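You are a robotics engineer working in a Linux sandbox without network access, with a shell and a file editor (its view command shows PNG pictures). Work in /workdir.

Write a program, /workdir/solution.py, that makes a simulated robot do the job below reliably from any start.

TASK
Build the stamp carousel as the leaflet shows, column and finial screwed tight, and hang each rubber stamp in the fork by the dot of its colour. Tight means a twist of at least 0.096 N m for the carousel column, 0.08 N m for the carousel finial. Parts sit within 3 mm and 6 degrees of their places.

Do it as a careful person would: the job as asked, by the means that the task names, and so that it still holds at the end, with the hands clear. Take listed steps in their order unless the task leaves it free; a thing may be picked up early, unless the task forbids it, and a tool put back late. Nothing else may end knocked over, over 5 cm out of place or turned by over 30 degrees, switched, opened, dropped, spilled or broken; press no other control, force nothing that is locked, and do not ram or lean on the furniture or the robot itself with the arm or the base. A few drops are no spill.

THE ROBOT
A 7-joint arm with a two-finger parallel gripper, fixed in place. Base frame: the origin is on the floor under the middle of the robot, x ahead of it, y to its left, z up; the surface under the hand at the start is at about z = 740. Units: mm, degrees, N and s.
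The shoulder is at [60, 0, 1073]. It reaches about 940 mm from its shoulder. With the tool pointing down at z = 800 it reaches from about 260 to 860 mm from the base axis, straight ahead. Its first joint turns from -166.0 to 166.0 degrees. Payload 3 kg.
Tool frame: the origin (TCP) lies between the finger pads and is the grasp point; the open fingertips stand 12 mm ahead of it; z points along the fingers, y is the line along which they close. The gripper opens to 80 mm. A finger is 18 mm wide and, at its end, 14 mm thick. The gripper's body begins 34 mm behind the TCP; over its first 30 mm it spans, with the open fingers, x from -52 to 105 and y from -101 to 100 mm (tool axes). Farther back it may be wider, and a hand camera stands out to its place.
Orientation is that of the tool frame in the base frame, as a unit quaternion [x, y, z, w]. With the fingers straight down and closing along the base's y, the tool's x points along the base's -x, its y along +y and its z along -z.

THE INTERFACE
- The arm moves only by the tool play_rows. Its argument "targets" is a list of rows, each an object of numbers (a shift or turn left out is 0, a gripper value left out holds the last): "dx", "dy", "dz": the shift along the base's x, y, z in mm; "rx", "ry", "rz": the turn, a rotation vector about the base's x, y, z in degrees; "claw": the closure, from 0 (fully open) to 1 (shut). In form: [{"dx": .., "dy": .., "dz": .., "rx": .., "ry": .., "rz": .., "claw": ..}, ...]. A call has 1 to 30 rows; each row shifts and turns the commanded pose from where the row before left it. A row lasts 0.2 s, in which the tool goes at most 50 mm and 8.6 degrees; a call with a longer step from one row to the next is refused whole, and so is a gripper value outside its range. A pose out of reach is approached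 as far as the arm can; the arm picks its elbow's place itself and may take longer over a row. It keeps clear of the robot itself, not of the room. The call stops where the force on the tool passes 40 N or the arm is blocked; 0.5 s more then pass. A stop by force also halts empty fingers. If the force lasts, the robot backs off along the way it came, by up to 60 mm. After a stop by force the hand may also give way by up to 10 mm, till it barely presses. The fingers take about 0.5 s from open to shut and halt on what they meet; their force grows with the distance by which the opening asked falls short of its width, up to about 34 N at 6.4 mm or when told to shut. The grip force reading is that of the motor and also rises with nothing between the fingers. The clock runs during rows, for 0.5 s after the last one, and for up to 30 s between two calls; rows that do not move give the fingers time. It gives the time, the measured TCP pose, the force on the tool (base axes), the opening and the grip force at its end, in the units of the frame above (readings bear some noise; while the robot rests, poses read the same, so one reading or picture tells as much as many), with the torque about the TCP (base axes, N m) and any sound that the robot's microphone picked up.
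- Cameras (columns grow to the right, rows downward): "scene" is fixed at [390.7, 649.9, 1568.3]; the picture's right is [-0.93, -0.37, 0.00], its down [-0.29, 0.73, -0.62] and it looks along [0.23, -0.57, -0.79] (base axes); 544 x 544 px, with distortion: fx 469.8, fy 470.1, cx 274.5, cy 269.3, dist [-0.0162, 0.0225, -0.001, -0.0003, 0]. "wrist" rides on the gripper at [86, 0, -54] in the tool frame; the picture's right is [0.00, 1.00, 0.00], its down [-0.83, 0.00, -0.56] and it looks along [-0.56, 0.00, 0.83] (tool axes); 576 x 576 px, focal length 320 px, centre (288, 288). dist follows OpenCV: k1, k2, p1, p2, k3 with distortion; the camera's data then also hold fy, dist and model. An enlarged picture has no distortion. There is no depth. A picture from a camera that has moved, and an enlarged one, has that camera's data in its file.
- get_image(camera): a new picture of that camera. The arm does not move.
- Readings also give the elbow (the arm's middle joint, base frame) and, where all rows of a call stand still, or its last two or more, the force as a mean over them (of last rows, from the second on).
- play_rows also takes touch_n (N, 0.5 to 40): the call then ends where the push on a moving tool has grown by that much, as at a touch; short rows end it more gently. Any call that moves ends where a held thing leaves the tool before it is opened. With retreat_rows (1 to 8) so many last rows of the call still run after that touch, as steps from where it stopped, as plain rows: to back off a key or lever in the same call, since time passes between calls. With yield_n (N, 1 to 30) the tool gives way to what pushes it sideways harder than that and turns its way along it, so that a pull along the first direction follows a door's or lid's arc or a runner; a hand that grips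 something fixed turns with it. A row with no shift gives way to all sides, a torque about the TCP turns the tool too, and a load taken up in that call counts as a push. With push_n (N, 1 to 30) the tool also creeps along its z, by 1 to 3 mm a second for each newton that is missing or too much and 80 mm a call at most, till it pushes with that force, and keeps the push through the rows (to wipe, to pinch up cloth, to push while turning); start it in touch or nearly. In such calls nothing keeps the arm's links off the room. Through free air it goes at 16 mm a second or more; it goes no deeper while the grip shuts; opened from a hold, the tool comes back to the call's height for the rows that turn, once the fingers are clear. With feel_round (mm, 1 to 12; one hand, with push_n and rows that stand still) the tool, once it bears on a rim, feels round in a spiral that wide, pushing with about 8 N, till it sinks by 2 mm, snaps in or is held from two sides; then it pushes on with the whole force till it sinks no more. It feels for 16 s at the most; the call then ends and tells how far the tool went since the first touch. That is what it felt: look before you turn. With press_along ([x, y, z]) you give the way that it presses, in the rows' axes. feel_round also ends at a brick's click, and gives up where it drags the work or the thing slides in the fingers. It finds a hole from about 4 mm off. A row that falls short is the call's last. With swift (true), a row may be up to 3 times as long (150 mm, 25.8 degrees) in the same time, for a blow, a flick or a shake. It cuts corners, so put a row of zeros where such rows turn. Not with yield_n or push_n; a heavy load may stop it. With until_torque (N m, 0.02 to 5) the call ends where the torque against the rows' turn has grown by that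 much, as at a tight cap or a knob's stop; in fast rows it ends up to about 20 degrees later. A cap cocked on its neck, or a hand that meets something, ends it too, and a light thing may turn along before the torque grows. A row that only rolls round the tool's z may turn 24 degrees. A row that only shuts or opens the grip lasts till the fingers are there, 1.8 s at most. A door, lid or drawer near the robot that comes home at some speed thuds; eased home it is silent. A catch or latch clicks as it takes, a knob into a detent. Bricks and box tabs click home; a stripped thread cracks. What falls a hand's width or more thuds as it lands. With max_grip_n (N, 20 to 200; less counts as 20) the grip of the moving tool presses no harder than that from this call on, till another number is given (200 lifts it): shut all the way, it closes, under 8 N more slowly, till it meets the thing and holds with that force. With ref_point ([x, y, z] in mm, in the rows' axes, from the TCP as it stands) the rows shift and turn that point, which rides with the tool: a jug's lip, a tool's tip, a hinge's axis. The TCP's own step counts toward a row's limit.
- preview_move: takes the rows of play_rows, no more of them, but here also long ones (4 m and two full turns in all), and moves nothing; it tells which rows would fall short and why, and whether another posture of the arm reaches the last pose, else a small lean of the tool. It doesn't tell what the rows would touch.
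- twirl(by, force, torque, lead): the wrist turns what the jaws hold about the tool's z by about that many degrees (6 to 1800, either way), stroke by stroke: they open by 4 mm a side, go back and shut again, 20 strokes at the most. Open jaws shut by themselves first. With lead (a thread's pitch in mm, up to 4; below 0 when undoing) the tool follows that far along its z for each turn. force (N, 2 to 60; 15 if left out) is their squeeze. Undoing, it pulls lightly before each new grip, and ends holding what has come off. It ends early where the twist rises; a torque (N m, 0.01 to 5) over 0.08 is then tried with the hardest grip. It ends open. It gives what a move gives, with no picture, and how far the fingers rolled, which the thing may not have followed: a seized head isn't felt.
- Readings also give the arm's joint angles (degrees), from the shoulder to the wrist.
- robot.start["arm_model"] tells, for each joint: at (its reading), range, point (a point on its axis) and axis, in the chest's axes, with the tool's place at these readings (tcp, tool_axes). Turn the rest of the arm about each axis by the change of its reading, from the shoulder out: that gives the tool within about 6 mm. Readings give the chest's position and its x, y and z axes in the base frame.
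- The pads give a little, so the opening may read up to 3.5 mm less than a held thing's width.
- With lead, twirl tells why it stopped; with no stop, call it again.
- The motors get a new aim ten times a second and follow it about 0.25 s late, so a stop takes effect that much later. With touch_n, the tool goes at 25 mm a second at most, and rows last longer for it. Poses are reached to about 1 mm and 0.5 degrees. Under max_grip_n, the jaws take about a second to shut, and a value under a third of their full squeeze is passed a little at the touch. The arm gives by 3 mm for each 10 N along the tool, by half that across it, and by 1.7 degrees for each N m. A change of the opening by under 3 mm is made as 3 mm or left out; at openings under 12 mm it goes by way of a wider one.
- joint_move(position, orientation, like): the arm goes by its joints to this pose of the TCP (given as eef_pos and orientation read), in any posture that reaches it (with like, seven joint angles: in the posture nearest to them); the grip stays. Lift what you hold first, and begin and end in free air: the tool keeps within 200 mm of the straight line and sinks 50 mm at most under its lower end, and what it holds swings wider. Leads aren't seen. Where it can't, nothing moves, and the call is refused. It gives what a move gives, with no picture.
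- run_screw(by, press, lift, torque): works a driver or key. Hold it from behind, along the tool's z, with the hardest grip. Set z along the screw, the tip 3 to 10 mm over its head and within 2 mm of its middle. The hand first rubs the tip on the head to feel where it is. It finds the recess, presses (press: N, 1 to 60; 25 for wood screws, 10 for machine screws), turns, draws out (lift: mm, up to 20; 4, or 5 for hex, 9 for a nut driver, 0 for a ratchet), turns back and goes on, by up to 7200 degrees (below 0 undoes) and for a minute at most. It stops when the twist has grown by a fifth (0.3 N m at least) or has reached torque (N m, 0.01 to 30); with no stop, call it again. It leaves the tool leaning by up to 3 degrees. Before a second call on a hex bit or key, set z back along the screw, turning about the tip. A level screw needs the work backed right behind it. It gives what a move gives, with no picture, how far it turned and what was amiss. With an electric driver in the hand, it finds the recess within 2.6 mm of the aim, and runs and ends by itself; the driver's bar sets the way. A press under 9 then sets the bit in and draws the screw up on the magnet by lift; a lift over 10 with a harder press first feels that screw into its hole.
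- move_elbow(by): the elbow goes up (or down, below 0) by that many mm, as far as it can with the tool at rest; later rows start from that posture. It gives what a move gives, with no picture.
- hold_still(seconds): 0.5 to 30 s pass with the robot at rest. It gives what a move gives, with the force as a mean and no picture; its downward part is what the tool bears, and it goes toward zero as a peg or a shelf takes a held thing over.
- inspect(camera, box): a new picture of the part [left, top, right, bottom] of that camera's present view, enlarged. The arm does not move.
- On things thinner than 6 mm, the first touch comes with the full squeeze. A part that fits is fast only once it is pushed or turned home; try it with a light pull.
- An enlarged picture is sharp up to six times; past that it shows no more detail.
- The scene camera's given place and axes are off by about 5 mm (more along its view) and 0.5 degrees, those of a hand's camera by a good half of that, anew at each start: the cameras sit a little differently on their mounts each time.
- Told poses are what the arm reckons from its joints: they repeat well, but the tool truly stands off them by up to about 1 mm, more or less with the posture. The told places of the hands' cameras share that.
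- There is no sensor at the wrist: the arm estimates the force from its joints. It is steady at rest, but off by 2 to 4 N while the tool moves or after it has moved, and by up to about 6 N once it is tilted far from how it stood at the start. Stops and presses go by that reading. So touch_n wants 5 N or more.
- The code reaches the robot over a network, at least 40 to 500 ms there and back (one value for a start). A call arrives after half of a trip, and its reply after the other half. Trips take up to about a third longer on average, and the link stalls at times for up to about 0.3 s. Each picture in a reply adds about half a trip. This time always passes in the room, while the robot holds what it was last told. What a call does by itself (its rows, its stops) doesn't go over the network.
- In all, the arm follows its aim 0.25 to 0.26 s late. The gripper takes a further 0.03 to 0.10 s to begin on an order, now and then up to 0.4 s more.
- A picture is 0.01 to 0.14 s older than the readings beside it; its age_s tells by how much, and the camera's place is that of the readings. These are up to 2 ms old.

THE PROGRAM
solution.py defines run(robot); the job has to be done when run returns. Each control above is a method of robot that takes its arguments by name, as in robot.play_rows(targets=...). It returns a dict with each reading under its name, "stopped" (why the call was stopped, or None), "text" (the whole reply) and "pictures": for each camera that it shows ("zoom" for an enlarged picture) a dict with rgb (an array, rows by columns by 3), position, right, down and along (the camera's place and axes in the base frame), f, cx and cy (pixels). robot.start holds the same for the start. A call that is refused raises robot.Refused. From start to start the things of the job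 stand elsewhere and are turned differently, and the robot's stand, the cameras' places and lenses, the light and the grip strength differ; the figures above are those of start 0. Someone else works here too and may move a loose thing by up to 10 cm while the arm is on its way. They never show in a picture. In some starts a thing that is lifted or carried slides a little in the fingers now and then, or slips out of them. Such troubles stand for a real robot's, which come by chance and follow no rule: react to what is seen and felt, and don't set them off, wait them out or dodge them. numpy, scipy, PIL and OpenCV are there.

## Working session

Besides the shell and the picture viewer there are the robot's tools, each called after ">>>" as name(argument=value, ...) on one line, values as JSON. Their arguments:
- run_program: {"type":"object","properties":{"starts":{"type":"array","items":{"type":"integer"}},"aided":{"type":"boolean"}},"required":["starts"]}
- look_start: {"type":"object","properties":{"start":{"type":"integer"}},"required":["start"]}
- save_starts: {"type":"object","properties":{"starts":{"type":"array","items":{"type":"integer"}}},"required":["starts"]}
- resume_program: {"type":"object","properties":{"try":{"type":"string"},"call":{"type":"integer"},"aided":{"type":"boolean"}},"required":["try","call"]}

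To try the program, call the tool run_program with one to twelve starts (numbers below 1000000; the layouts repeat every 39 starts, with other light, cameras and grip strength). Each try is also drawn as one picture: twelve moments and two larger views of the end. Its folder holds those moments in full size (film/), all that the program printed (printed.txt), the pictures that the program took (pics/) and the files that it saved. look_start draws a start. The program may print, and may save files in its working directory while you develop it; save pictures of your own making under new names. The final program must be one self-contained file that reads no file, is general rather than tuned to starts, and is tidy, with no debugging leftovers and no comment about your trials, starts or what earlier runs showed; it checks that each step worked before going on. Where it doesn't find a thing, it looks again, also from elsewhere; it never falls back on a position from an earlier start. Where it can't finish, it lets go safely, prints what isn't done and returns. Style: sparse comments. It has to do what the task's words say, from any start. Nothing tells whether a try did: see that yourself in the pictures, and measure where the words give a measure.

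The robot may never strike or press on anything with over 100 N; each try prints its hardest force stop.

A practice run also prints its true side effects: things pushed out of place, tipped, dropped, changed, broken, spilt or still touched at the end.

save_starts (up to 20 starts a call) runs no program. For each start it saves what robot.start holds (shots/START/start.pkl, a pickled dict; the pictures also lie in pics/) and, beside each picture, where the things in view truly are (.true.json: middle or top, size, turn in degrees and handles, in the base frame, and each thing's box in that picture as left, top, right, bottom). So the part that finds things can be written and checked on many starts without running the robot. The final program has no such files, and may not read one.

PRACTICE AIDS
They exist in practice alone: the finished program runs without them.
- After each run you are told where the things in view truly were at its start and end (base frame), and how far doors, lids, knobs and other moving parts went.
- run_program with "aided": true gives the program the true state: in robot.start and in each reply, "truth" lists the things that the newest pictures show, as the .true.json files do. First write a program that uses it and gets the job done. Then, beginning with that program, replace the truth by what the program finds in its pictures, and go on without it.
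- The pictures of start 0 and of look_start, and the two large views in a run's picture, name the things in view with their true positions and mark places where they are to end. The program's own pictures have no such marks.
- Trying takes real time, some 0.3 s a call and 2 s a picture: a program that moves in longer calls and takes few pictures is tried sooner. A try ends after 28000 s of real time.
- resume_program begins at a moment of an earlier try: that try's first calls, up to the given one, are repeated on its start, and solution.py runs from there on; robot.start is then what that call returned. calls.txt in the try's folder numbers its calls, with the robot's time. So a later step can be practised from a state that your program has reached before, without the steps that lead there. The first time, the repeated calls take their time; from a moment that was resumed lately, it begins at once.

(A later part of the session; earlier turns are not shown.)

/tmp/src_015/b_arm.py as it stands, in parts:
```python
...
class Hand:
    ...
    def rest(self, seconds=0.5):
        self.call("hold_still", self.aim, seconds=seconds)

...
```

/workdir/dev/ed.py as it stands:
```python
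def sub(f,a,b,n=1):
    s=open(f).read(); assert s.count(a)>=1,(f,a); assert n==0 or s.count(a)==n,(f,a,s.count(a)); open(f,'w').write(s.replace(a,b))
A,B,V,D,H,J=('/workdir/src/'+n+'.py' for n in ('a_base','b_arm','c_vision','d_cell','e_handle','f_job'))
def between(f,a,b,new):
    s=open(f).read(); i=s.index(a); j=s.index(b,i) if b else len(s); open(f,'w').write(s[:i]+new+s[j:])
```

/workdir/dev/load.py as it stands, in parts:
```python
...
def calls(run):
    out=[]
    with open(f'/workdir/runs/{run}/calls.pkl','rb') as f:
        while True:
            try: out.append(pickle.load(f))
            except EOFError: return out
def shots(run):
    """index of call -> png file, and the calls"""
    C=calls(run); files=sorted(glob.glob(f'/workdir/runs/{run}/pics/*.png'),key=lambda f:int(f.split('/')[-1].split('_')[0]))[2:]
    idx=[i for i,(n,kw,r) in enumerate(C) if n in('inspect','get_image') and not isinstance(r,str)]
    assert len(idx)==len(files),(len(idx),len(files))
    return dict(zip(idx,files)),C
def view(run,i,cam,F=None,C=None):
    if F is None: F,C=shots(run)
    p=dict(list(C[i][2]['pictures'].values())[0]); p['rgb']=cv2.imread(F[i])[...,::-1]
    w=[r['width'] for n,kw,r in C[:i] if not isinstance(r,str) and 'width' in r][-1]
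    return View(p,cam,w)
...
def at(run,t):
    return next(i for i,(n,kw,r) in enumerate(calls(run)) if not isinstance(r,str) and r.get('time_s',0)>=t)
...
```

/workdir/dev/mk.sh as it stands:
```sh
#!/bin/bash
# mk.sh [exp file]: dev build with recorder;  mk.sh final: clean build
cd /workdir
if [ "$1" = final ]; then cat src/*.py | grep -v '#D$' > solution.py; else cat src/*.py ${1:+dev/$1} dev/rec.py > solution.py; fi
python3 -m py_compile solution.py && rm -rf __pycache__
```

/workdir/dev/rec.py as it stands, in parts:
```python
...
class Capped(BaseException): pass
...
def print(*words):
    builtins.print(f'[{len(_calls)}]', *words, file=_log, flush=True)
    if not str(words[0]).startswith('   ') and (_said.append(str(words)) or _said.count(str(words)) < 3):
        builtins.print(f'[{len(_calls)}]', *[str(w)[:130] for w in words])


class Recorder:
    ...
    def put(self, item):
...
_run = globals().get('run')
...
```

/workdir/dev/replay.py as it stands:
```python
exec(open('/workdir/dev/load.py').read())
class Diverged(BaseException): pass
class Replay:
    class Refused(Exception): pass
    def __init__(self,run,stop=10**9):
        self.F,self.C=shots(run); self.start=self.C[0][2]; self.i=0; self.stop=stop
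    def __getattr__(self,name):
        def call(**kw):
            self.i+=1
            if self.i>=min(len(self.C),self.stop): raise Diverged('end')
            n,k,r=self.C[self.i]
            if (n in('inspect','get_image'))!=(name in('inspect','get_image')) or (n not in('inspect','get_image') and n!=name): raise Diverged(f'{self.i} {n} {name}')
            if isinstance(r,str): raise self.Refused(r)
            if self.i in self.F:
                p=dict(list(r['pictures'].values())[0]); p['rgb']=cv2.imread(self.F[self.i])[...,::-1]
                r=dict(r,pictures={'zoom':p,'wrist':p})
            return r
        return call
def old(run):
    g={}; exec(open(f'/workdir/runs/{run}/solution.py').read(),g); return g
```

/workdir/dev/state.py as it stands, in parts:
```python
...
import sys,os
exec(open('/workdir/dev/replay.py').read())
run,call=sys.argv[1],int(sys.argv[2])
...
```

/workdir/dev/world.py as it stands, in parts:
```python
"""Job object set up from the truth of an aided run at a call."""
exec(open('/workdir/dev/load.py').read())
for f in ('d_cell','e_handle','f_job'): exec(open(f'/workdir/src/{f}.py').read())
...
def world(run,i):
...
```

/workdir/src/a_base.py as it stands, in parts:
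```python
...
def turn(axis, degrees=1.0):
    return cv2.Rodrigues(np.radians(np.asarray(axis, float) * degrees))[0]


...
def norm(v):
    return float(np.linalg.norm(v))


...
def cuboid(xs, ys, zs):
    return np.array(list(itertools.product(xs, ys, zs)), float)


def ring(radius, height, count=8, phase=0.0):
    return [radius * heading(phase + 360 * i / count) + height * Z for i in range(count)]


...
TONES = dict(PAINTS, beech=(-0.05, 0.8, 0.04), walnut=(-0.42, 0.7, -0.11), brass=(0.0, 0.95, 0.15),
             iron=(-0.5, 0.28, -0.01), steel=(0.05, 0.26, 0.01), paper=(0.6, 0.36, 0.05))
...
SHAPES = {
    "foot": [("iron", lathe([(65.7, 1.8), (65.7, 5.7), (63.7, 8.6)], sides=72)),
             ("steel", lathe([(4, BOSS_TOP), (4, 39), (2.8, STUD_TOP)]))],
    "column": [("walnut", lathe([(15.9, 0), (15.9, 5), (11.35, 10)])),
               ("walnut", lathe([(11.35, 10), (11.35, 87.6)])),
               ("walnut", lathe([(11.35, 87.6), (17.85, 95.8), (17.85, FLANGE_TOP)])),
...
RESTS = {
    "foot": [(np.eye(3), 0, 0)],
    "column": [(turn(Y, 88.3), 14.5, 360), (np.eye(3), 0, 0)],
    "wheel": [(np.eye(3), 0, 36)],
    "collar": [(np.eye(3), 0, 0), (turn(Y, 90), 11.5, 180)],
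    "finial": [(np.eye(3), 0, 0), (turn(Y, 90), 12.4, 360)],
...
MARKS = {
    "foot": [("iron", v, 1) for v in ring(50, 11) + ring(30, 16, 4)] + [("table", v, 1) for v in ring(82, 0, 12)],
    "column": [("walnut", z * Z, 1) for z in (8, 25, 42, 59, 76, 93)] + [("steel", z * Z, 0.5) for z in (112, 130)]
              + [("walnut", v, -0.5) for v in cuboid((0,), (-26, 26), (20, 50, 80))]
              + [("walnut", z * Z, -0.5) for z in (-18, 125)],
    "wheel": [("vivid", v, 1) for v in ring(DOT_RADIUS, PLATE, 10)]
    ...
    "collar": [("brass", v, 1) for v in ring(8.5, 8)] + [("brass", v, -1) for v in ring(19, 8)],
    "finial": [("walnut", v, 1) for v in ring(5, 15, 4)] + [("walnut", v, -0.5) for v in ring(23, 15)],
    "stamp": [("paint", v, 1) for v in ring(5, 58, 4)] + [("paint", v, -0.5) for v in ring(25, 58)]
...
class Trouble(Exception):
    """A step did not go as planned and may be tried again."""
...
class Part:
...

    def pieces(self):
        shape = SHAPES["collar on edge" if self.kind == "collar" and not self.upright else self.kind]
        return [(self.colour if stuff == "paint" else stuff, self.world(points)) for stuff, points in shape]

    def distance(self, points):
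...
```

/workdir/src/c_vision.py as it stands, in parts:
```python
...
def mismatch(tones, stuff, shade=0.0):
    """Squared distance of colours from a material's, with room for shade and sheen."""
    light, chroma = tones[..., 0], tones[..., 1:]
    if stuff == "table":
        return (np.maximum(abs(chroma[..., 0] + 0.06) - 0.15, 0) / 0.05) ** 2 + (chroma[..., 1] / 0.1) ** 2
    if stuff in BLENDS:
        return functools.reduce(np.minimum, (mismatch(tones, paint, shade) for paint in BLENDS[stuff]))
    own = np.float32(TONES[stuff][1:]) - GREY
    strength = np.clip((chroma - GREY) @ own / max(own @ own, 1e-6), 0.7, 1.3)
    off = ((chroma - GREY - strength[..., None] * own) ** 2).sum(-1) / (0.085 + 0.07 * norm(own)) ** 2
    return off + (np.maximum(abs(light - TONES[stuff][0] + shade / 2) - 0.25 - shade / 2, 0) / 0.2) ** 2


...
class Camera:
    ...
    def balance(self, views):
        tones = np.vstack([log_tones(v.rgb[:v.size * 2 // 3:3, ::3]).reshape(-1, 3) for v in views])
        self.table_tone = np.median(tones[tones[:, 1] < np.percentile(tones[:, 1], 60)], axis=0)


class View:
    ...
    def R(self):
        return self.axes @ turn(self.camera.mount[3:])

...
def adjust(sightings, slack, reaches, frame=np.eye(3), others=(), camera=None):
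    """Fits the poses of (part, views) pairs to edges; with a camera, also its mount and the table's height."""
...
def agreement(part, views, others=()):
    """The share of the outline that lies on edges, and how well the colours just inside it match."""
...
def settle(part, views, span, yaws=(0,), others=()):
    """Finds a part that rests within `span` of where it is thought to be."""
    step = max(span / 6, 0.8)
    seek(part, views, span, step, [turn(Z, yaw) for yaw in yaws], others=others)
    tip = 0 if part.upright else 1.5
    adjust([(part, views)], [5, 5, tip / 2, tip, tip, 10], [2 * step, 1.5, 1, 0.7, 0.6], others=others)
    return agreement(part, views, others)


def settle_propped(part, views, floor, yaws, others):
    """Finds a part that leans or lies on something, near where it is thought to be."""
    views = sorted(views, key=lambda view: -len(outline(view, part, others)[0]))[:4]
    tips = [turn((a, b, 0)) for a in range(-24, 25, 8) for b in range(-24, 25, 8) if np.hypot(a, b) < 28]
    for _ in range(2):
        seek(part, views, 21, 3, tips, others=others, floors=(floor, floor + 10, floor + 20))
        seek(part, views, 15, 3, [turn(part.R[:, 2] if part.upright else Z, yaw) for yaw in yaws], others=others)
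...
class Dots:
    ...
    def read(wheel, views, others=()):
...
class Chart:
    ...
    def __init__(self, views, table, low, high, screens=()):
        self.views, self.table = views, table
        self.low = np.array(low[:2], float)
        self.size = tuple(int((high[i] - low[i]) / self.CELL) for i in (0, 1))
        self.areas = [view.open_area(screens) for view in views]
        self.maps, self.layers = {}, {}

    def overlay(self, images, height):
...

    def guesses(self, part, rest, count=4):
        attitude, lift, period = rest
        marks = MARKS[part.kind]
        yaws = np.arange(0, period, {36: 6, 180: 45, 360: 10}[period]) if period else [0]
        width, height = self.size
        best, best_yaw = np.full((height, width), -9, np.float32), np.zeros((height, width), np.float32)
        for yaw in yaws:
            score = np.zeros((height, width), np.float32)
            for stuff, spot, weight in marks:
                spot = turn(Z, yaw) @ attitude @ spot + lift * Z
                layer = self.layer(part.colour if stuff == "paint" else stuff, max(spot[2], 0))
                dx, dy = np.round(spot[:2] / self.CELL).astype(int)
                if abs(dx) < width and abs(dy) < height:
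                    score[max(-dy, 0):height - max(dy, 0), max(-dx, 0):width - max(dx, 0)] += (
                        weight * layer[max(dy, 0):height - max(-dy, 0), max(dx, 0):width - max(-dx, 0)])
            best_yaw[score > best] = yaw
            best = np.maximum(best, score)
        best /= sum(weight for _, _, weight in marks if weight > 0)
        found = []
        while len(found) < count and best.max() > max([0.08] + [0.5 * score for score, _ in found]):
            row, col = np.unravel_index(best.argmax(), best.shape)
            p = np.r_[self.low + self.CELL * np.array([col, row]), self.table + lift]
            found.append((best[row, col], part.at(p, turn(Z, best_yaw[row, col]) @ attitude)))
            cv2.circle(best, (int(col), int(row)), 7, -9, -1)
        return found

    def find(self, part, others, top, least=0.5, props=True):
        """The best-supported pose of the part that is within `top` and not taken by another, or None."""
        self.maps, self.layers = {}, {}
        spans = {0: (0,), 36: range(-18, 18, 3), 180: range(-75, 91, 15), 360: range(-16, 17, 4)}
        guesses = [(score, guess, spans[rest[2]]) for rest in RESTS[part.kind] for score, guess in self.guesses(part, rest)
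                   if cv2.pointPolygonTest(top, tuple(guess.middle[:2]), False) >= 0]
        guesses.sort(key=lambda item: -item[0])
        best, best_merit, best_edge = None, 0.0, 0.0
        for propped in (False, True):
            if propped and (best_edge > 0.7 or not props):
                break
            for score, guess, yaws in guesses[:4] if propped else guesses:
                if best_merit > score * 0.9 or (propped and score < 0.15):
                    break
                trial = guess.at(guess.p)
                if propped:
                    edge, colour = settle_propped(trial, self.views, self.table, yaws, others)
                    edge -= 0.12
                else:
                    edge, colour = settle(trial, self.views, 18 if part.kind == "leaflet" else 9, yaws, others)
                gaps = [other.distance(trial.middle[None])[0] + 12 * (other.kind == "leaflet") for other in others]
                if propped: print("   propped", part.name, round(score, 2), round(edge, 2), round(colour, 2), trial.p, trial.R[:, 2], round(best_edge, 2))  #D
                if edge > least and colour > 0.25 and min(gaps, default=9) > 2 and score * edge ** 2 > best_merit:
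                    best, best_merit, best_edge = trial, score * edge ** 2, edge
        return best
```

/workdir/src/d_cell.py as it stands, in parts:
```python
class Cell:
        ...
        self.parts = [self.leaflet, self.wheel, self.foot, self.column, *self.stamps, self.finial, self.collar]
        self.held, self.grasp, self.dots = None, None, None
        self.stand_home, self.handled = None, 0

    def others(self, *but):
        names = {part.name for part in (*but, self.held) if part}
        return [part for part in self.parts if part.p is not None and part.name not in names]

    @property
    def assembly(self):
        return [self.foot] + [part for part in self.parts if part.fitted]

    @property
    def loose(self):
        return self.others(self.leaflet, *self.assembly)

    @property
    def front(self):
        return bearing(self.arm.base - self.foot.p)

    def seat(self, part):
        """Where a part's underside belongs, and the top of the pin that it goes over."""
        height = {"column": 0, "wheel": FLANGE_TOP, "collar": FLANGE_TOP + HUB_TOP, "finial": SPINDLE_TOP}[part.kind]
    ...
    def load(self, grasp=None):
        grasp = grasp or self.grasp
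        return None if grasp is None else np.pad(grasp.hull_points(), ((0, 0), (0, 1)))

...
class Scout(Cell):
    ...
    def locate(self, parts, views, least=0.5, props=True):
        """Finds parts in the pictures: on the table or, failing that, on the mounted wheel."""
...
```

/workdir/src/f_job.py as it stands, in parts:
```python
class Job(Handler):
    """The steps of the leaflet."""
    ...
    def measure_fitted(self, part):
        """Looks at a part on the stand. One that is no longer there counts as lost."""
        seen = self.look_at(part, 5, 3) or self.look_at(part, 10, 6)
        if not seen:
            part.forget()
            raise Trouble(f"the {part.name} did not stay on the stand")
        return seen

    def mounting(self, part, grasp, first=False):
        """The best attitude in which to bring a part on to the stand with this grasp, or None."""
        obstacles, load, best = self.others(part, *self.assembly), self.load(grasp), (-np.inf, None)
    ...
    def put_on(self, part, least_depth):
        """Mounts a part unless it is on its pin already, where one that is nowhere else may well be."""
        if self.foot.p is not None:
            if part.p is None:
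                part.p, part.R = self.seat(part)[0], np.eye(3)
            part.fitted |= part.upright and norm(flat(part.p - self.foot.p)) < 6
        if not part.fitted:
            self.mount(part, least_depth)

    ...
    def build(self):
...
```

```bash
cd /workdir && export OMP_NUM_THREADS=1 && python3 - <<'E'
exec(open('dev/ed.py').read())
sub(A,'''    "finial": [("walnut", v, 1) for v in ring(5, 15, 4)]''','''    "collar on edge": [("brass", v, 1) for v in ring(8.5, 4)]
                      + [("brass", v, -0.7) for v in [*cuboid((5,), (-8, 8), (-13, 21)), *cuboid((5,), (-22, 22), (4,))]],
    "finial": [("walnut", v, 1) for v in ring(5, 15, 4)]''')
sub(A,'''    def pieces(self):
        shape = SHAPES["collar on edge" if self.kind == "collar" and not self.upright else self.kind]
        return [(self.colour if stuff == "paint" else stuff, self.world(points)) for stuff, points in shape]
''','''    @property
    def form(self):
        return "collar on edge" if self.kind == "collar" and not self.upright else self.kind

    def pieces(self):
        return [(self.colour if stuff == "paint" else stuff, self.world(points)) for stuff, points in SHAPES[self.form]]
''')
sub(A,'''    @property
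    def middle(self):''','''    @property
    def plumb(self):
        return self.R[2, 2] > 0.99

    @property
    def middle(self):''')
sub(V,'''    return off + (np.maximum(abs(light - TONES[stuff][0] + shade / 2) - 0.25 - shade / 2, 0) / 0.2) ** 2
''','''    sheen = 0.55 if stuff == "brass" else 0.25
    return off + (np.maximum(abs(light - TONES[stuff][0] + shade / 2) - sheen - shade / 2, 0) / 0.2) ** 2
''')
sub(V,'''    def guesses(self, part, rest, count=4):
        attitude, lift, period = rest
        marks = MARKS[part.kind]
''','''    def guesses(self, part, rest, vacant):
        """The likeliest poses, by colour, of a part that rests in a given way on a place that is `vacant`."""
        attitude, lift, period = rest
        marks, count = MARKS[part.at(Z, attitude).form], 7 if part.kind in ("collar", "finial") else 4
''')
sub(V,'''            found.append((best[row, col], part.at(p, turn(Z, best_yaw[row, col]) @ attitude)))
''','''            guess = part.at(p, turn(Z, best_yaw[row, col]) @ attitude)
            if vacant(guess, 0):
                found.append((best[row, col], guess))
''')
sub(V,'''        self.maps, self.layers = {}, {}
        spans = {0''','''        def vacant(trial, margin):
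            return (cv2.pointPolygonTest(top, tuple(trial.middle[:2]), True) >= -5 * margin and all(
                other.distance(trial.middle[None])[0] + 12 * (other.kind == "leaflet") > margin for other in others))

        self.maps, self.layers = {}, {}
        spans = {0''')
sub(V,'''        guesses = [(score, guess, spans[rest[2]]) for rest in RESTS[part.kind] for score, guess in self.guesses(part, rest)
                   if cv2.pointPolygonTest(top, tuple(guess.middle[:2]), False) >= 0]
''','''        guesses = [(score, guess, spans[rest[2]]) for rest in RESTS[part.kind]
                   for score, guess in self.guesses(part, rest, vacant)]
''')
sub(V,'''                gaps = [other.distance(trial.middle[None])[0] + 12 * (other.kind == "leaflet") for other in others]
''','')
sub(V,'min(gaps, default=9) > 2 and','vacant(trial, 2) and')
sub(V,'''[2 * step, 1.5, 1, 0.7, 0.6], others=others)
    return agreement(part, views, others)
''','''[2 * step, 1.5, 1, 0.7, 0.6], others=others)
    edge, colour = agreement(part, views, others)
    if part.kind == "wheel" and 0.2 < edge < 0.88:  # one side of it may lie on something
        trial = part.at(part.p)
        adjust([(trial, views)], [5, 5, 6, 5, 5, 10], [5, 4, 3, 2, 1.5, 1, 0.7, 0.6], others=others)
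        if agreement(trial, views, others)[0] > edge + 0.1:
            part.p, part.R = trial.p, trial.R
            return agreement(part, views, others)
    return edge, colour
''')
sub(J,'part.fitted |= part.upright and norm','part.fitted |= part.plumb and norm')
sub(J,'''            raise Trouble(f"the {part.name} did not stay on the stand")
''','''            raise Trouble(f"the {part.name} did not stay on the stand")
        if not seen.plumb:
            part.p, part.R, part.fitted = seen.p, seen.R, False
            raise Trouble(f"the {part.name} sits askew on its pin")
''')
E
cat > dev/hyb.py <<'E'


def experiment(rec):
    """Replays a recorded try offline up to the moment of the resume, then goes on with the robot."""
    import json
    g = {}
    exec(open('/workdir/dev/replay.py').read(), g)
    now = rec.start
    for run, index, last in json.load(open('/workdir/dev/hyb.json')):
        C = g['calls'](run)
        if norm(np.array(C[index][2]['eef_pos']) - now['eef_pos']) < 3: break
    else: raise SystemExit('no match')
    replay = g['Replay'](run)
    replay.Refused = rec.Refused
    quiet = globals()['print']

    class Hybrid:
        start, Refused = replay.start, rec.Refused

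        def __getattr__(self, name):
            def call(**kw):
                globals()['print'] = quiet if replay.i >= index else lambda *a: None
                return getattr(replay if replay.i < index else rec, name)(**kw)
            return call
    attempt = Job.attempt

    def bounded(self, part, *a):
        ok = attempt(self, part, *a)
        if part.name == last and replay.i >= index:
            print('END', part.name, ok); raise Capped()
        return ok
    Job.attempt = bounded
    rec.put(('start', {}, replay.start)) if 0 else None
    _run(Hybrid())
E
cat > dev/hybset.py <<'E'
"""hybset.py run:index:last ... -> hyb.json, prints the call numbers to resume at"""
import sys,json
exec(open('/workdir/dev/load.py').read())
out=[]
for a in sys.argv[1:]:
    run,i,last=a.split(':'); i=int(i); C=calls(run); t=C[i][2]['time_s']
    rows=[l.split() for l in open(f'/workdir/runs/{run}/calls.txt')]
    n=[r for r in rows if abs(float(r[1])-t)<0.06]
    print(run,i,C[i][0],t,n); out.append((run,i,last.replace('_',' ')))
json.dump(out,open('/workdir/dev/hyb.json','w'))
E
python3 dev/hybset.py 022_start38:237:collar 022_start22:319:collar 022_start16:217:collar 022_start21:71:column; dev/mk.sh hyb.py
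cat > /tmp/t2.py <<'E'
exec(open('/workdir/dev/world.py').read())
import time
for run,a,b,kind,name in (('022_start38',238,247,'collar','brass collar'),('022_start22',348,375,'collar','brass collar'),('022_start16',218,227,'wheel','carousel wheel')):
    F,C=shots(run); job,T=world(run,b)
    first=[view(run,i,job.camera,F,C) for i in F if i<25]; job.camera.balance(first)
    views=[view(run,i,job.camera,F,C) for i in F if a<=i<=b]
    part=getattr(job,kind); c=np.array(T[name]['centre']); t=time.time()
    job.locate([part],views,0.6); print(part.p is not None and (part.middle-c, agreement(part,views,job.others(part))),time.time()-t)
E
python3 /tmp/t2.py
```

```text
022_start38 237 play_rows 554.5 [['237', '554.5', 's', 'play_rows']]
022_start22 319 play_rows 722.1 [['320', '722.1', 's', 'play_rows']]
022_start16 217 play_rows 494.2 [['217', '494.2', 's', 'play_rows']]
022_start21 71 play_rows 112.6 [['72', '112.6', 's', 'play_rows']]
   locate collar [450.75 718.23 750.78] [-0.34  0.94 -0.02]
(array([-0.65,  0.14, -0.29]), (np.float64(0.937984496124031), np.float64(0.7036466932885589))) 0.27668333053588867
   propped collar 0.58 0.49 0.46 [448.39 225.42 752.43] [-0.37  0.82 -0.43] 0.65
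   propped collar 0.35 0.44 0.42 [444.98 233.01 747.57] [ 0.39 -0.74  0.54] 0.65
   propped collar 0.35 0.37 0.19 [ 749.39 -389.06  753.67] [ 0.25 -0.43  0.87] 0.65
   propped collar 0.31 0.31 0.14 [ 731.43 -356.97  771.01] [0.28 0.91 0.31] 0.65
   locate collar [447.6  226.45 751.22] [-0.27  0.96 -0.02]
(array([ 5.48, -1.55,  0.13]), (np.float64(0.6521701812744141), np.float64(0.47679448365586063))) 11.381453275680542
   propped wheel 0.61 0.47 0.9 [729.45 336.56 745.89] [0.01 0.07 1.  ] 0.0
   locate wheel None [0. 0. 1.]
False 4.930769443511963
```

>>> resume_program(try="022_start38", call=237, aided=true)

```text
start 38: the program ran to its end; ended at 1248 s after 379 calls; force stops 0; side effects: none; picture: runs/023_start38/film.png
truly, at the start (base frame, mm): carousel wheel middle [313.0, 783.0, 755.0], turned -58.0 degrees; brass collar middle [494.0, 716.0, 744.0], turned 147.0 degrees; red rubber stamp middle [705.0, 259.0, 776.0], turned -67.0 degrees; orange rubber stamp middle [689.0, 497.0, 776.0], turned -15.0 degrees; yellow rubber stamp middle [621.0, 470.0, 776.0], turned 106.0 degrees; green rubber stamp middle [577.0, 269.0, 776.0], turned -42.0 degrees; blue rubber stamp middle [679.0, 401.0, 776.0], turned 103.0 degrees; purple rubber stamp middle [625.0, 311.0, 776.0], turned -79.0 degrees; pink rubber stamp middle [527.0, 112.0, 776.0], turned 4.0 degrees; brown rubber stamp middle [662.0, 175.0, 776.0], turned -26.0 degrees; black rubber stamp middle [766.0, 350.0, 776.0], turned 24.0 degrees; white rubber stamp middle [438.0, 232.0, 776.0], turned -152.0 degrees; carousel column middle [358.0, 412.0, 757.0], turned 55.0 degrees; carousel finial middle [200.0, 538.0, 755.0], turned 147.0 degrees; carousel foot middle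 [502.0, 502.0, 761.0], turned -45.0 degrees
truly, at the end (base frame, mm): carousel wheel middle [489.0, 492.0, 883.0], turned 15.0 degrees; brass collar middle [489.0, 492.0, 903.0], turned 2.0 degrees; red rubber stamp middle [705.0, 259.0, 776.0], turned -67.0 degrees; yellow rubber stamp middle [274.0, 338.0, 776.0], turned -110.0 degrees; green rubber stamp middle [577.0, 269.0, 776.0], turned -42.0 degrees; blue rubber stamp middle [679.0, 401.0, 776.0], turned 103.0 degrees; purple rubber stamp middle [625.0, 311.0, 776.0], turned -79.0 degrees; pink rubber stamp middle [527.0, 112.0, 776.0], turned 4.0 degrees; brown rubber stamp middle [662.0, 175.0, 776.0], turned -26.0 degrees; black rubber stamp middle [766.0, 350.0, 776.0], turned 24.0 degrees; white rubber stamp middle [438.0, 232.0, 776.0], turned -152.0 degrees; carousel column middle [489.0, 492.0, 844.0], turned 156.0 degrees; carousel finial middle [200.0, 538.0, 755.0], turned 147.0 degrees; carousel foot middle [489.0, 492.0, 761.0], turned -62.0 degrees; carousel leaflet middle [761.0, 669.0, 873.0], turned -37.0 degrees
[36] Trying again: there is no room to put the collar down
[166] Trying again: a move was cut short: it fell short
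[220] Trying again: a move was cut short: it fell short
[379] END collar True
[379] CAPPED
[379] cpu 48 calls 379
```

>>> resume_program(try="022_start16", call=217, aided=true)

```text
start 16: the program ran to its end; ended at 809 s after 186 calls; force stops 0; side effects: none; picture: runs/024_start16/film.png
truly, at the start (base frame, mm): carousel wheel middle [698.0, 440.0, 755.0], turned 27.0 degrees; brass collar middle [716.0, 257.0, 744.0], turned -90.0 degrees; red rubber stamp middle [678.0, -213.0, 776.0], turned -97.0 degrees; orange rubber stamp middle [740.0, -179.0, 776.0], turned -110.0 degrees; yellow rubber stamp middle [532.0, -10.0, 776.0], turned -66.0 degrees; green rubber stamp middle [570.0, -85.0, 776.0], turned -178.0 degrees; blue rubber stamp middle [756.0, -5.0, 776.0], turned -175.0 degrees; purple rubber stamp middle [688.0, -89.0, 776.0], turned -4.0 degrees; pink rubber stamp middle [576.0, -318.0, 776.0], turned 125.0 degrees; brown rubber stamp middle [661.0, -379.0, 776.0], turned -76.0 degrees; black rubber stamp middle [782.0, -238.0, 776.0], turned 157.0 degrees; white rubber stamp middle [540.0, -153.0, 776.0], turned 160.0 degrees; carousel column middle [590.0, 165.0, 757.0], turned 148.0 degrees; carousel finial middle [523.0, 269.0, 755.0], turned 5.0 degrees; carousel foot middle [710.0, 100.0, 761.0], turned -90.0 degrees
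truly, at the end (base frame, mm): carousel wheel middle [709.0, 100.0, 883.0], turned -6.0 degrees; brass collar middle [710.0, 99.0, 903.0], turned 89.0 degrees; red rubber stamp middle [678.0, -213.0, 776.0], turned -97.0 degrees; orange rubber stamp middle [740.0, -179.0, 776.0], turned -110.0 degrees; yellow rubber stamp middle [532.0, -10.0, 776.0], turned -66.0 degrees; green rubber stamp middle [570.0, -85.0, 776.0], turned -178.0 degrees; blue rubber stamp middle [427.0, 158.0, 776.0], turned -35.0 degrees; purple rubber stamp middle [688.0, -89.0, 776.0], turned -4.0 degrees; pink rubber stamp middle [576.0, -318.0, 776.0], turned 125.0 degrees; white rubber stamp middle [540.0, -153.0, 776.0], turned 160.0 degrees; carousel column middle [709.0, 100.0, 844.0], turned -46.0 degrees; carousel finial middle [523.0, 269.0, 755.0], turned 5.0 degrees; carousel foot middle [709.0, 100.0, 761.0], turned -90.0 degrees; carousel leaflet middle [994.0, 53.0, 873.0], turned -104.0 degrees
[124] Trying again: the collar did not stay on the stand
[186] END collar True
[186] CAPPED
[186] cpu 59 calls 186
```

>>> resume_program(try="022_start21", call=72, aided=true)

```text
start 21: the program crashed; ended at 113 s after 0 calls; force stops 0; side effects: none; picture: runs/025_start21/film.png
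truly, at the start (base frame, mm): carousel wheel middle [672.0, 419.0, 755.0], turned 69.0 degrees; brass collar middle [394.0, 388.0, 744.0], turned -129.0 degrees; red rubber stamp middle [717.0, -337.0, 776.0], turned 169.0 degrees; orange rubber stamp middle [699.0, -62.0, 776.0], turned 73.0 degrees; yellow rubber stamp middle [458.0, -38.0, 776.0], turned -130.0 degrees; green rubber stamp middle [568.0, -220.0, 776.0], turned 135.0 degrees; blue rubber stamp middle [651.0, -174.0, 776.0], turned -136.0 degrees; purple rubber stamp middle [712.0, -184.0, 776.0], turned -62.0 degrees; pink rubber stamp middle [404.0, -252.0, 776.0], turned -103.0 degrees; brown rubber stamp middle [679.0, -391.0, 776.0], turned 175.0 degrees; black rubber stamp middle [597.0, -287.0, 776.0], turned 9.0 degrees; white rubber stamp middle [557.0, -65.0, 776.0], turned 115.0 degrees; carousel column middle [408.0, 182.0, 757.0], turned -158.0 degrees; carousel finial middle [397.0, 271.0, 755.0], turned 97.0 degrees; carousel foot middle [610.0, 100.0, 761.0], turned -90.0 degrees
truly, at the end (base frame, mm): carousel wheel middle [672.0, 419.0, 755.0], turned 69.0 degrees; brass collar middle [394.0, 388.0, 744.0], turned -129.0 degrees; red rubber stamp middle [717.0, -337.0, 776.0], turned 169.0 degrees; orange rubber stamp middle [699.0, -62.0, 776.0], turned 73.0 degrees; yellow rubber stamp middle [458.0, -38.0, 776.0], turned -130.0 degrees; green rubber stamp middle [568.0, -220.0, 776.0], turned 135.0 degrees; blue rubber stamp middle [651.0, -174.0, 776.0], turned -136.0 degrees; purple rubber stamp middle [712.0, -184.0, 776.0], turned -62.0 degrees; pink rubber stamp middle [404.0, -252.0, 776.0], turned -103.0 degrees; brown rubber stamp middle [679.0, -391.0, 776.0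], turned 175.0 degrees; black rubber stamp middle [597.0, -287.0, 776.0], turned 9.0 degrees; white rubber stamp middle [557.0, -65.0, 776.0], turned 115.0 degrees; carousel column middle [635.0, 104.0, 847.0], turned -7.0 degrees; carousel finial middle [397.0, 271.0, 755.0], turned 97.0 degrees; carousel foot middle [610.0, 100.0, 761.0], turned -90.0 degrees; carousel leaflet middle [946.0, 149.0, 873.0], turned -88.0 degrees
94, in run
    job.build()
    ~~~~~~~~~^^
  File "solution.py", line 2067, in build
    and self.attempt(self.column, self.fit_screwed, 5, 1.25)
        ~~~~~~~~~~~~^^^^^^^^^^^^^^^^^^^^^^^^^^^^^^^^^^^^^^^^
  File "solution.py", line 2124, in bounded
    ok = attempt(self, part, *a)
  File "solution.py", line 2061, in attempt
    if self.persist(step, part, *arguments):
       ~~~~~~~~~~~~^^^^^^^^^^^^^^^^^^^^^^^^
  File "solution.py", line 2050, in persist
    step(*arguments)
    ~~~~^^^^^^^^^^^^
  File "solution.py", line 1826, in fit_screwed
    self.put_on(part, least_depth)
    ~~~~~~~~~~~^^^^^^^^^^^^^^^^^^^
  File "solution.py", line 1766, in put_on
    self.mount(part, least_depth)
    ~~~~~~~~~~^^^^^^^^^^^^^^^^^^^
  File "solution.py", line 1733, in mount
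    self.find_stand()
    ~~~~~~~~~~~~~~~^^
  File "solution.py", line 1264, in find_stand
    seen = self.look_at(part, span, 1 if part is self.wheel else 0.1)
  File "solution.py", line 1233, in look_at
    views, trial = self.stand_views(part.world(points) if points else part.hull_points()), part.at(part.p)
                   ~~~~~~~~~~~~~~~~^^^^^^^^^^^^^^^^^^^^^^^^^^^^^^^^^^^^^^^^^^^^^^^^^^^^^^
  File "solution.py", line 1224, in stand_views
    if self.reach_any((flat(self.foot.p) + (top + up) * Z, R) for up in (50, 90)):
       ~~~~~~~~~~~~~~^^^^^^^^^^^^^^^^^^^^^^^^^^^^^^^^^^^^^^^^^^^^^^^^^^^^^^^^^^^^
  File "solution.py", line 1036, in reach_any
    self.travel(p, R)
    ~~~~~~~~~~~^^^^^^
  File "solution.py", line 967, in travel
    self.cross(p, R)
    ~~~~~~~~~~^^^^^^
  File "solution.py", line 1012, in cross
    arrived = arrived and hand.joints(p + ups[1], R, to_q)
                          ~~~~~~~~~~~^^^^^^^^^^^^^^^^^^^^^
  File "solution.py", line 378, in joints
    return self.call("joint_move", (p, R), position=p.tolist(),
           ~~~~~~~~~^^^^^^^^^^^^^^^^^^^^^^^^^^^^^^^^^^^^^^^^^^^
                     orientation=Rotation.from_matrix(R).as_quat().tolist(), like=q.tolist())
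                     ^^^^^^^^^^^^^^^^^^^^^^^^^^^^^^^^^^^^^^^^^^^^^^^^^^^^^^^^^^^^^^^^^^^^^^^^
  File "solution.py", line 342, in call
    return self.note(getattr(self.robot, control)(**arguments), aim)
                     ~~~~~~~~~~~~~~~~~~~~~~~~~~~~^^^^^^^^^^^^^
  File "solution.py", line 2119, in call
    return getattr(replay if replay.i < index else rec, name)(**kw)
           ~~~~~~~~~~~~~~~~~~~~~~~~~~~~~~~~~~~~~~~~~~~~~~~~~~^^^^^^
  File "<string>", line 12, in call
Diverged: 51 play_rows joint_move
```

>>> resume_program(try="022_start22", call=320, aided=true)

```text
start 22: the program crashed; ended at 722 s after 0 calls; force stops 0; side effects: none; picture: runs/026_start22/film.png
truly, at the start (base frame, mm): carousel wheel middle [689.0, 382.0, 755.0], turned -7.0 degrees; brass collar middle [507.0, 144.0, 744.0], turned -29.0 degrees; red rubber stamp middle [495.0, -120.0, 776.0], turned -119.0 degrees; orange rubber stamp middle [662.0, -184.0, 776.0], turned 177.0 degrees; yellow rubber stamp middle [617.0, -39.0, 776.0], turned -152.0 degrees; green rubber stamp middle [712.0, -6.0, 776.0], turned -38.0 degrees; blue rubber stamp middle [754.0, -57.0, 776.0], turned -6.0 degrees; purple rubber stamp middle [669.0, -126.0, 776.0], turned 25.0 degrees; pink rubber stamp middle [378.0, -277.0, 776.0], turned 49.0 degrees; brown rubber stamp middle [578.0, -288.0, 776.0], turned 33.0 degrees; black rubber stamp middle [512.0, -293.0, 776.0], turned -104.0 degrees; white rubber stamp middle [466.0, -51.0, 776.0], turned 69.0 degrees; carousel column middle [406.0, 201.0, 757.0], turned -88.0 degrees; carousel finial middle [540.0, 239.0, 755.0], turned 33.0 degrees; carousel foot middle [610.0, 100.0, 761.0], turned -90.0 degrees
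truly, at the end (base frame, mm): carousel wheel middle [610.0, 99.0, 883.0], turned -6.0 degrees; brass collar middle [441.0, 232.0, 751.0], turned 17.0 degrees; red rubber stamp middle [495.0, -120.0, 776.0], turned -119.0 degrees; orange rubber stamp middle [662.0, -184.0, 776.0], turned 177.0 degrees; yellow rubber stamp middle [714.0, -299.0, 776.0], turned -70.0 degrees; green rubber stamp middle [764.0, -147.0, 776.0], turned -30.0 degrees; blue rubber stamp middle [754.0, -57.0, 776.0], turned -6.0 degrees; purple rubber stamp middle [669.0, -126.0, 776.0], turned 25.0 degrees; pink rubber stamp middle [378.0, -277.0, 776.0], turned 49.0 degrees; brown rubber stamp middle [578.0, -288.0, 776.0], turned 33.0 degrees; black rubber stamp middle [512.0, -293.0, 776.0], turned -104.0 degrees; white rubber stamp middle [466.0, -51.0, 776.0], turned 69.0 degrees; carousel column middle [610.0, 100.0, 843.0], turned 1.0 degrees; carousel finial middle [540.0, 239.0, 755.0], turned 33.0 degrees; carousel foot middle [610.0, 100.0, 761.0], turned -90.0 degrees; carousel leaflet middle [932.0, 130.0, 873.0], turned -86.0 degrees
94, in run
    job.build()
    ~~~~~~~~~^^
  File "solution.py", line 2067, in build
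    and self.attempt(self.column, self.fit_screwed, 5, 1.25)
        ~~~~~~~~~~~~^^^^^^^^^^^^^^^^^^^^^^^^^^^^^^^^^^^^^^^^
  File "solution.py", line 2124, in bounded
    ok = attempt(self, part, *a)
  File "solution.py", line 2061, in attempt
    if self.persist(step, part, *arguments):
       ~~~~~~~~~~~~^^^^^^^^^^^^^^^^^^^^^^^^
  File "solution.py", line 2050, in persist
    step(*arguments)
    ~~~~^^^^^^^^^^^^
  File "solution.py", line 1826, in fit_screwed
    self.put_on(part, least_depth)
    ~~~~~~~~~~~^^^^^^^^^^^^^^^^^^^
  File "solution.py", line 1766, in put_on
    self.mount(part, least_depth)
    ~~~~~~~~~~^^^^^^^^^^^^^^^^^^^
  File "solution.py", line 1733, in mount
    self.find_stand()
    ~~~~~~~~~~~~~~~^^
  File "solution.py", line 1264, in find_stand
    seen = self.look_at(part, span, 1 if part is self.wheel else 0.1)
  File "solution.py", line 1233, in look_at
    views, trial = self.stand_views(part.world(points) if points else part.hull_points()), part.at(part.p)
                   ~~~~~~~~~~~~~~~~^^^^^^^^^^^^^^^^^^^^^^^^^^^^^^^^^^^^^^^^^^^^^^^^^^^^^^
  File "solution.py", line 1224, in stand_views
    if self.reach_any((flat(self.foot.p) + (top + up) * Z, R) for up in (50, 90)):
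       ~~~~~~~~~~~~~~^^^^^^^^^^^^^^^^^^^^^^^^^^^^^^^^^^^^^^^^^^^^^^^^^^^^^^^^^^^^
  File "solution.py", line 1036, in reach_any
    self.travel(p, R)
    ~~~~~~~~~~~^^^^^^
  File "solution.py", line 967, in travel
    self.cross(p, R)
    ~~~~~~~~~~^^^^^^
  File "solution.py", line 1012, in cross
    arrived = arrived and hand.joints(p + ups[1], R, to_q)
                          ~~~~~~~~~~~^^^^^^^^^^^^^^^^^^^^^
  File "solution.py", line 378, in joints
    return self.call("joint_move", (p, R), position=p.tolist(),
           ~~~~~~~~~^^^^^^^^^^^^^^^^^^^^^^^^^^^^^^^^^^^^^^^^^^^
                     orientation=Rotation.from_matrix(R).as_quat().tolist(), like=q.tolist())
                     ^^^^^^^^^^^^^^^^^^^^^^^^^^^^^^^^^^^^^^^^^^^^^^^^^^^^^^^^^^^^^^^^^^^^^^^^
  File "solution.py", line 342, in call
    return self.note(getattr(self.robot, control)(**arguments), aim)
                     ~~~~~~~~~~~~~~~~~~~~~~~~~~~~^^^^^^^^^^^^^
  File "solution.py", line 2119, in call
    return getattr(replay if replay.i < index else rec, name)(**kw)
           ~~~~~~~~~~~~~~~~~~~~~~~~~~~~~~~~~~~~~~~~~~~~~~~~~~^^^^^^
  File "<string>", line 12, in call
Diverged: 51 play_rows joint_move
```

```bash
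cd /workdir && export OMP_NUM_THREADS=1 && head -24 runs/022_start21/log.txt | cut -c1-130; cat > /tmp/t3.py <<'E'
exec(open('/workdir/dev/replay.py').read())
for f in ('d_cell','e_handle','f_job'): exec(open(f'/workdir/src/{f}.py').read())
r=Replay('022_start21'); job=Job(r)
try: job.build()
except Diverged as e: print('DIV',e)
E
python3 /tmp/t3.py | cut -c1-130
```

```text
[21]    locate leaflet [852.49 145.38 739.01] [-0.  0.  1.]
[21]    locate wheel [674.02 417.73 739.01] [-0. -0.  1.]
[21]    locate foot [610.62  98.72 739.01] [-0. -0.  1.]
[21]    locate column [339.42 151.98 752.5 ] [0.92 0.39 0.05]
[21]    locate white stamp [557.23 -66.4  739.01] [-0.  0.  1.]
[21]    locate black stamp [ 596.53 -288.88  739.01] [0. 0. 1.]
[21]    locate yellow stamp [458.04 -39.37 739.01] [ 0. -0.  1.]
[21]    locate orange stamp [699.57 -63.96 739.01] [0. 0. 1.]
[21]    locate red stamp [ 716.36 -339.01  739.01] [ 0. -0.  1.]
[21]    locate brown stamp [ 678.31 -393.24  739.01] [0. 0. 1.]
[21]    locate pink stamp [ 403.11 -253.09  739.01] [-0.  0.  1.]
[21]    locate purple stamp [ 712.35 -186.05  739.01] [-0. -0.  1.]
[21]    locate blue stamp [ 650.48 -176.46  739.01] [ 0. -0.  1.]
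[21]    locate green stamp [ 567.2  -221.94  739.01] [ 0. -0.  1.]
[21]    locate finial [398.3  270.73 739.01] [-0.  0.  1.]
[21]    locate collar [395.93 387.96 739.01] [-0.  0.  1.]
[36]    dots ['orange', 'yellow', 'green', 'blue', 'purple', 'pink', 'brown', 'black', 'white', 'red']
[36]    == column at 56.9
[45]    look foot 0.48 [611.7  100.63 740.18] [0.63 1.19 0.23] [0. 0. 1.]
[48]    fetch column [339.9  152.66 752.36] [0.92 0.38 0.05] Grip(spin=0, lean=-45, slant=0)
[53]    refind column 0.86 0.87 [339.96 149.78 753.97] [ 0.06 -2.88  1.61]
[57]    refind column 0.88 0.85 [339.95 149.62 754.02] [-0.01 -0.16  0.05]
[62]    grasp column 0 0.56 [ 0.16 -1.91  0.88] [ 0.05  0.61 -0.29]
[62]    grasp column 4 0.49 [ 0.62 -1.93  0.62] [ 0.15  3.46 -0.91]
   locate leaflet [846.31 146.71 740.69] [ 0. -0.  1.]
   locate wheel [672.38 418.06 734.65] [0. 0. 1.]
   locate foot [608.27  98.78 740.69] [ 0. -0.  1.]
   locate column [338.49 153.45 749.9 ] [0.93 0.37 0.07]
   locate white stamp [556.01 -63.77 740.69] [-0.  0.  1.]
   locate black stamp [ 594.99 -285.45  740.69] [-0.  0.  1.]
   locate yellow stamp [457.6  -38.55 740.69] [-0.  0.  1.]
   locate orange stamp [695.44 -61.62 740.69] [0. 0. 1.]
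   locate red stamp [ 713.74 -334.75  740.69] [-0. -0.  1.]
   locate brown stamp [ 676.19 -387.98  740.69] [-0.  0.  1.]
   locate pink stamp [ 403.19 -248.74  740.69] [-0.  0.  1.]
   locate purple stamp [ 710.75 -183.73  740.69] [-0. -0.  1.]
   locate blue stamp [ 647.55 -172.94  740.69] [-0. -0.  1.]
   locate green stamp [ 566.77 -219.68  740.69] [0. 0. 1.]
   locate finial [397.26 271.2  740.69] [-0. -0.  1.]
   locate collar [395.81 387.16 740.69] [-0.  0.  1.]
   dots ['orange', 'yellow', 'green', 'blue', 'purple', 'pink', 'brown', 'black', 'white', 'red']
   == column at 56.9
   look foot 0.67 [611.04 100.71 738.63] [ 0.66  0.85 -5.44] [0. 0. 1.]
   fetch column [338.87 153.39 752.68] [0.93 0.37 0.07] Grip(spin=0, lean=-45, slant=0)
Trying again: a move was cut short: it fell short
DIV 51 play_rows joint_move
```

```bash
cd /workdir && grep -v "propped\|^\[0\]" runs/023_start38/log.txt | cut -c1-140 | head -70
```

```text
[10]    locate collar [450.97 718.47 750.05] [-0.3   0.95 -0.02]
[19]    look column 0.66 [503.17 502.27 767.5 ] [0.11 0.15 0.59] [-0. -0.  1.]
[22]    relay collar Grip(spin=180, lean=-45, slant=0)
[27]    refind collar 0.85 0.92 [451.3  717.13 749.74] [ 0.33 -1.34 -0.31]
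[31]    refind collar 0.84 0.83 [451.68 717.16 750.13] [0.38 0.03 0.39]
[36]    grasp collar 0 0.81 [-0.49  0.01 -0.2 ] [ 0.02 -2.36 -0.12]
[36] Trying again: there is no room to put the collar down
[51]    locate collar [450.97 719.37 749.95] [-0.33  0.94 -0.02]
[60]    look column 0.63 [503.09 502.1  767.31] [-0.08 -0.17  0.4 ] [-0. -0.  1.]
[63]    relay collar None
[66]    relay collar None
[69]    relay collar None
[72]    fetch wheel [313.39 782.61 738.91] [-0.  0.  1.] Grip(spin=-60, lean=-12, slant=0)
[77]    refind wheel 0.92 0.85 [313.69 782.33 738.91] [ 0.31 -0.29  0.  ]
[81]    refind wheel 0.91 0.76 [313.23 782.2  738.91] [-0.46 -0.13  0.  ]
[86]    grasp wheel 0 0.88 [0.11 0.26 0.17] [-0.23 -0.09 -0.11]
[86]    via [297.23 637.3  738.91] 887.9798245655397
[93]    grasp wheel 0 0.91 [-0.38  0.09 -0.59] [ 0.09 -0.1   0.02]
[96]    grasp wheel 0 0.92 [0.19 0.06 0.46] [0.   0.01 0.03]
[101]    grasp wheel 0 0.85 [0.45 0.06 0.41] [0.02 0.11 0.11]
[101]    mount wheel [  0.04   0.17 -50.06] [ 0.2  0.  -3. ] 
[114]    look wheel 0.95 [503.04 502.11 867.49] [-0.05  0.01  0.04] [-0. -0.  1.]
[114]    == collar at 770.8
[123]    look wheel 0.93 [503.2  502.04 867.5 ] [ 0.16 -0.06  0.01] [-0.  0.  1.]
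[126]    fetch collar [450.97 719.37 749.95] [-0.33  0.94 -0.02] None
[126]    relay collar None
[131]    dragged collar [-84.57 -30.78   0.  ] [-76.89 -28.75 -22.8 ] [12.3  2.4 11.1] None
[143]    locate collar [432.26 713.21 749.93] [-0.32  0.95 -0.02]
[146]    fetch collar [432.26 713.21 749.93] [-0.32  0.95 -0.02] None
[146]    relay collar None
[146]    make room collar ['foot']
[155]    look wheel 0.94 [503.14 502.07 867.44] [-0.06  0.03 -0.06] [-0.  0.  1.]
[163]    stand borne [-45.91 -38.59   0.  ] -0.6 [ 1.2  2.3 -5.1] 4.6 None
[166] Trying again: a move was cut short: it fell short
[176]    look wheel 0.92 [500.05 500.39 867.78] [6.55 6.69 0.34] [-0.  0.  1.]
[179]    fetch collar [432.26 713.21 749.93] [-0.32  0.95 -0.02] None
[179]    relay collar None
[179]    make room collar ['foot']
[188]    look wheel 0.95 [500.1  500.31 867.48] [ 0.06 -0.08 -0.3 ] [-0.  0.  1.]
[196]    stand borne [-46.02 -38.49   0.  ] -1.4 [ 4.2  2.8 -3.7] 8.8 None
[209]    look wheel 0.96 [501.68 497.03 867.6 ] [11.18  5.13  0.12] [-0.  0.  1.]
[217]    stand borne [-47.59 -35.21   0.  ] -1.4 [ 3.3  0.7 -3.8] 4.8 None
[220] Trying again: a move was cut short: it fell short
[230]    look wheel 0.95 [496.86 495.37 867.44] [ 4.86  4.37 -0.16] [-0.  0.  1.]
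[233]    fetch collar [432.26 713.21 749.93] [-0.32  0.95 -0.02] None
[233]    relay collar None
[233]    make room collar ['foot']
[242]    look wheel 0.81 [496.84 495.55 867.59] [-0.03  0.19  0.15] [-0.  0.  1.]
[250]    stand borne [-45.94 -38.75   0.  ] -0.5 [ 4.1  2.3 -4.8] 4.8 None
[253] Trying again: a move was cut short: it fell short
[263]    look wheel 0.83 [493.45 494.53 867.58] [ 4.75  6.33 -0.01] [-0.  0.  1.]
[266]    fetch collar [432.26 713.21 749.93] [-0.32  0.95 -0.02] None
[266]    relay collar None
[266]    make room collar ['foot']
[275]    look wheel 0.91 [493.3  494.44 867.21] [-0.14 -0.09 -0.37] [-0.  0.  1.]
[283]    stand borne [-45.82 -38.48   0.  ] -0.8 [ 4.1  2.2 -3.1] 4.8 None
[286] Trying again: a move was cut short: it fell short
[296]    look wheel 0.94 [488.95 491.94 867.63] [3.95 4.34 0.42] [-0.  0.  1.]
[299]    fetch collar [432.26 713.21 749.93] [-0.32  0.95 -0.02] None
[299]    relay collar Grip(spin=180, lean=-15, slant=0)
[304]    refind collar 0.9 0.75 [433.37 713.12 750.29] [ 1.11 -0.09  0.36]
[308]    refind collar 0.91 0.79 [432.53 713.48 751.15] [-0.84  0.36  0.86]
[311]    refind collar 0.91 0.8 [432.38 713.76 751.33] [-0.16  0.27  0.18]
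[316]    grasp collar 0 0.85 [-0.54  0.46  0.24] [ 0.    0.22 -0.03]
[316]    park collar [253.32 692.71 753.52] [ 0.75  0.   -0.67]
[321]    grasp collar 0 0.85 [ 0.06 -0.41 -0.19] [0.01 0.15 0.04]
[337]    locate collar [259.57 693.22 738.91] [ 0. -0.  1.]
[340]    fetch collar [259.57 693.22 738.91] [ 0. -0.  1.] Grip(spin=-90, lean=0, slant=0)
[345]    refind collar 0.61 0.0 [259.52 692.17 738.91] [-0.05 -1.05 -0.  ]
[349]    refind collar 0.86 0.94 [259.13 692.57 738.91] [-0.39  0.4  -0.  ]
```

```bash
cd /workdir && export OMP_NUM_THREADS=1 && python3 - <<'E' | cut -c1-170
exec(open('dev/load.py').read())
C=calls('023_start38')
for i in list(range(156,168))+list(range(191,199)):
    n,kw,r=C[i]
    if isinstance(r,str) or 'eef_pos' not in r: continue
    d=np.sum([[t.get(k,0) for k in('dx','dy','dz')] for t in kw.get('targets',[{}])],axis=0)
    print(i,n,d,r['eef_pos'],'F',r['wrist_force'],'w',r['width'],r['finger_force'],(r['stopped'] or '')[:60])
E
grep -h "stand borne" runs/0*/log.txt | cut -c1-110
```

```text
156 play_rows [0 0 0] [503.1, 502.4, 967.3] F [0.2, -0.2, -0.4] w 28.2 0.1 
157 joint_move [0 0 0] [502.8, 501.9, 954.9] F [-0.5, 0.5, -0.1] w 28.2 0.2 
158 play_rows [  0.   0. -45.] [502.8, 501.7, 910.2] F [1.7, -1.8, -0.7] w 28.2 0.0 
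159 play_rows [0 0 0] [502.8, 501.7, 910.2] F [1.7, -1.8, -0.6] w 9.0 21.9 
160 play_rows [ 0.  0. 10.] [503.0, 501.3, 914.5] F [0.9, -1.7, -14.5] w 8.8 22.0 
161 play_rows [-9.18 -7.72  0.  ] [494.5, 494.4, 922.6] F [2.4, 0.5, -10.4] w 4.6 21.7 
162 play_rows [-9.18 -7.72  0.  ] [486.5, 488.1, 925.5] F [3.3, 2.7, -3.7] w 4.6 21.9 
163 play_rows [4.59 3.86 0.  ] [490.5, 491.6, 924.0] F [1.2, 2.3, -5.1] w 4.6 22.6 
164 play_rows [  0.    0.  -15.8] [493.5, 493.7, 920.2] F [8.3, 5.1, 11.0] w 4.8 22.3 
165 play_rows [0 0 0] [493.9, 494.5, 920.6] F [1.5, -0.6, -1.0] w 27.7 0.1 
166 play_rows [ 0.  0. 60.] [488.9, 489.8, 964.1] F [0.2, -0.4, -1.3] w 27.7 0.0 
167 joint_move [0 0 0] [493.6, 494.3, 967.2] F [0.0, -0.2, -1.8] w 27.7 0.1 
191 play_rows [  0.   0. -45.] [500.2, 500.3, 910.3] F [0.2, -0.1, -1.5] w 27.9 0.0 
192 play_rows [0 0 0] [500.2, 500.3, 910.2] F [0.8, -0.9, -1.4] w 9.0 21.6 
193 play_rows [ 0.  0. 10.] [499.2, 501.2, 914.7] F [0.8, -0.8, -13.3] w 8.8 21.9 
194 play_rows [-9.2 -7.7  0. ] [491.9, 493.1, 919.4] F [2.9, 0.7, -9.6] w 8.6 22.3 
195 play_rows [-9.2 -7.7  0. ] [483.3, 486.0, 922.4] F [3.8, 1.2, -3.6] w 8.6 22.8 
196 play_rows [4.6  3.85 0.  ] [487.4, 489.3, 921.1] F [4.2, 2.8, -3.7] w 8.8 21.9 
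197 play_rows [  0.    0.  -12.7] [490.5, 491.9, 917.5] F [7.7, 3.6, 10.4] w 8.8 22.3 
198 play_rows [0 0 0] [491.7, 492.3, 917.9] F [-0.3, 0.0, -1.8] w 27.7 0.0 
[475]    stand borne [ 23.94 138.32   0.  ] 0.4 [ -0.6   2.3 -15.7] 23.8 None
[1308]    stand borne [ -23.16 -137.08    0.  ] 1.4 [ 1.8  5.9 -0.2] 24.3 None
[1337]    stand borne [ -24.7  -135.22    0.  ] 2.0 [ 0.6  3.9 -4.8] 24.1 None
[1365]    stand borne [ -25.16 -135.48    0.  ] 2.7 [ -2.3   3.1 -15.3] 24.1 None
[163]    stand borne [-45.91 -38.59   0.  ] -0.6 [ 1.2  2.3 -5.1] 4.6 None
[196]    stand borne [-46.02 -38.49   0.  ] -1.4 [ 4.2  2.8 -3.7] 8.8 None
[217]    stand borne [-47.59 -35.21   0.  ] -1.4 [ 3.3  0.7 -3.8] 4.8 None
[250]    stand borne [-45.94 -38.75   0.  ] -0.5 [ 4.1  2.3 -4.8] 4.8 None
[283]    stand borne [-45.82 -38.48   0.  ] -0.8 [ 4.1  2.2 -3.1] 4.8 None
```

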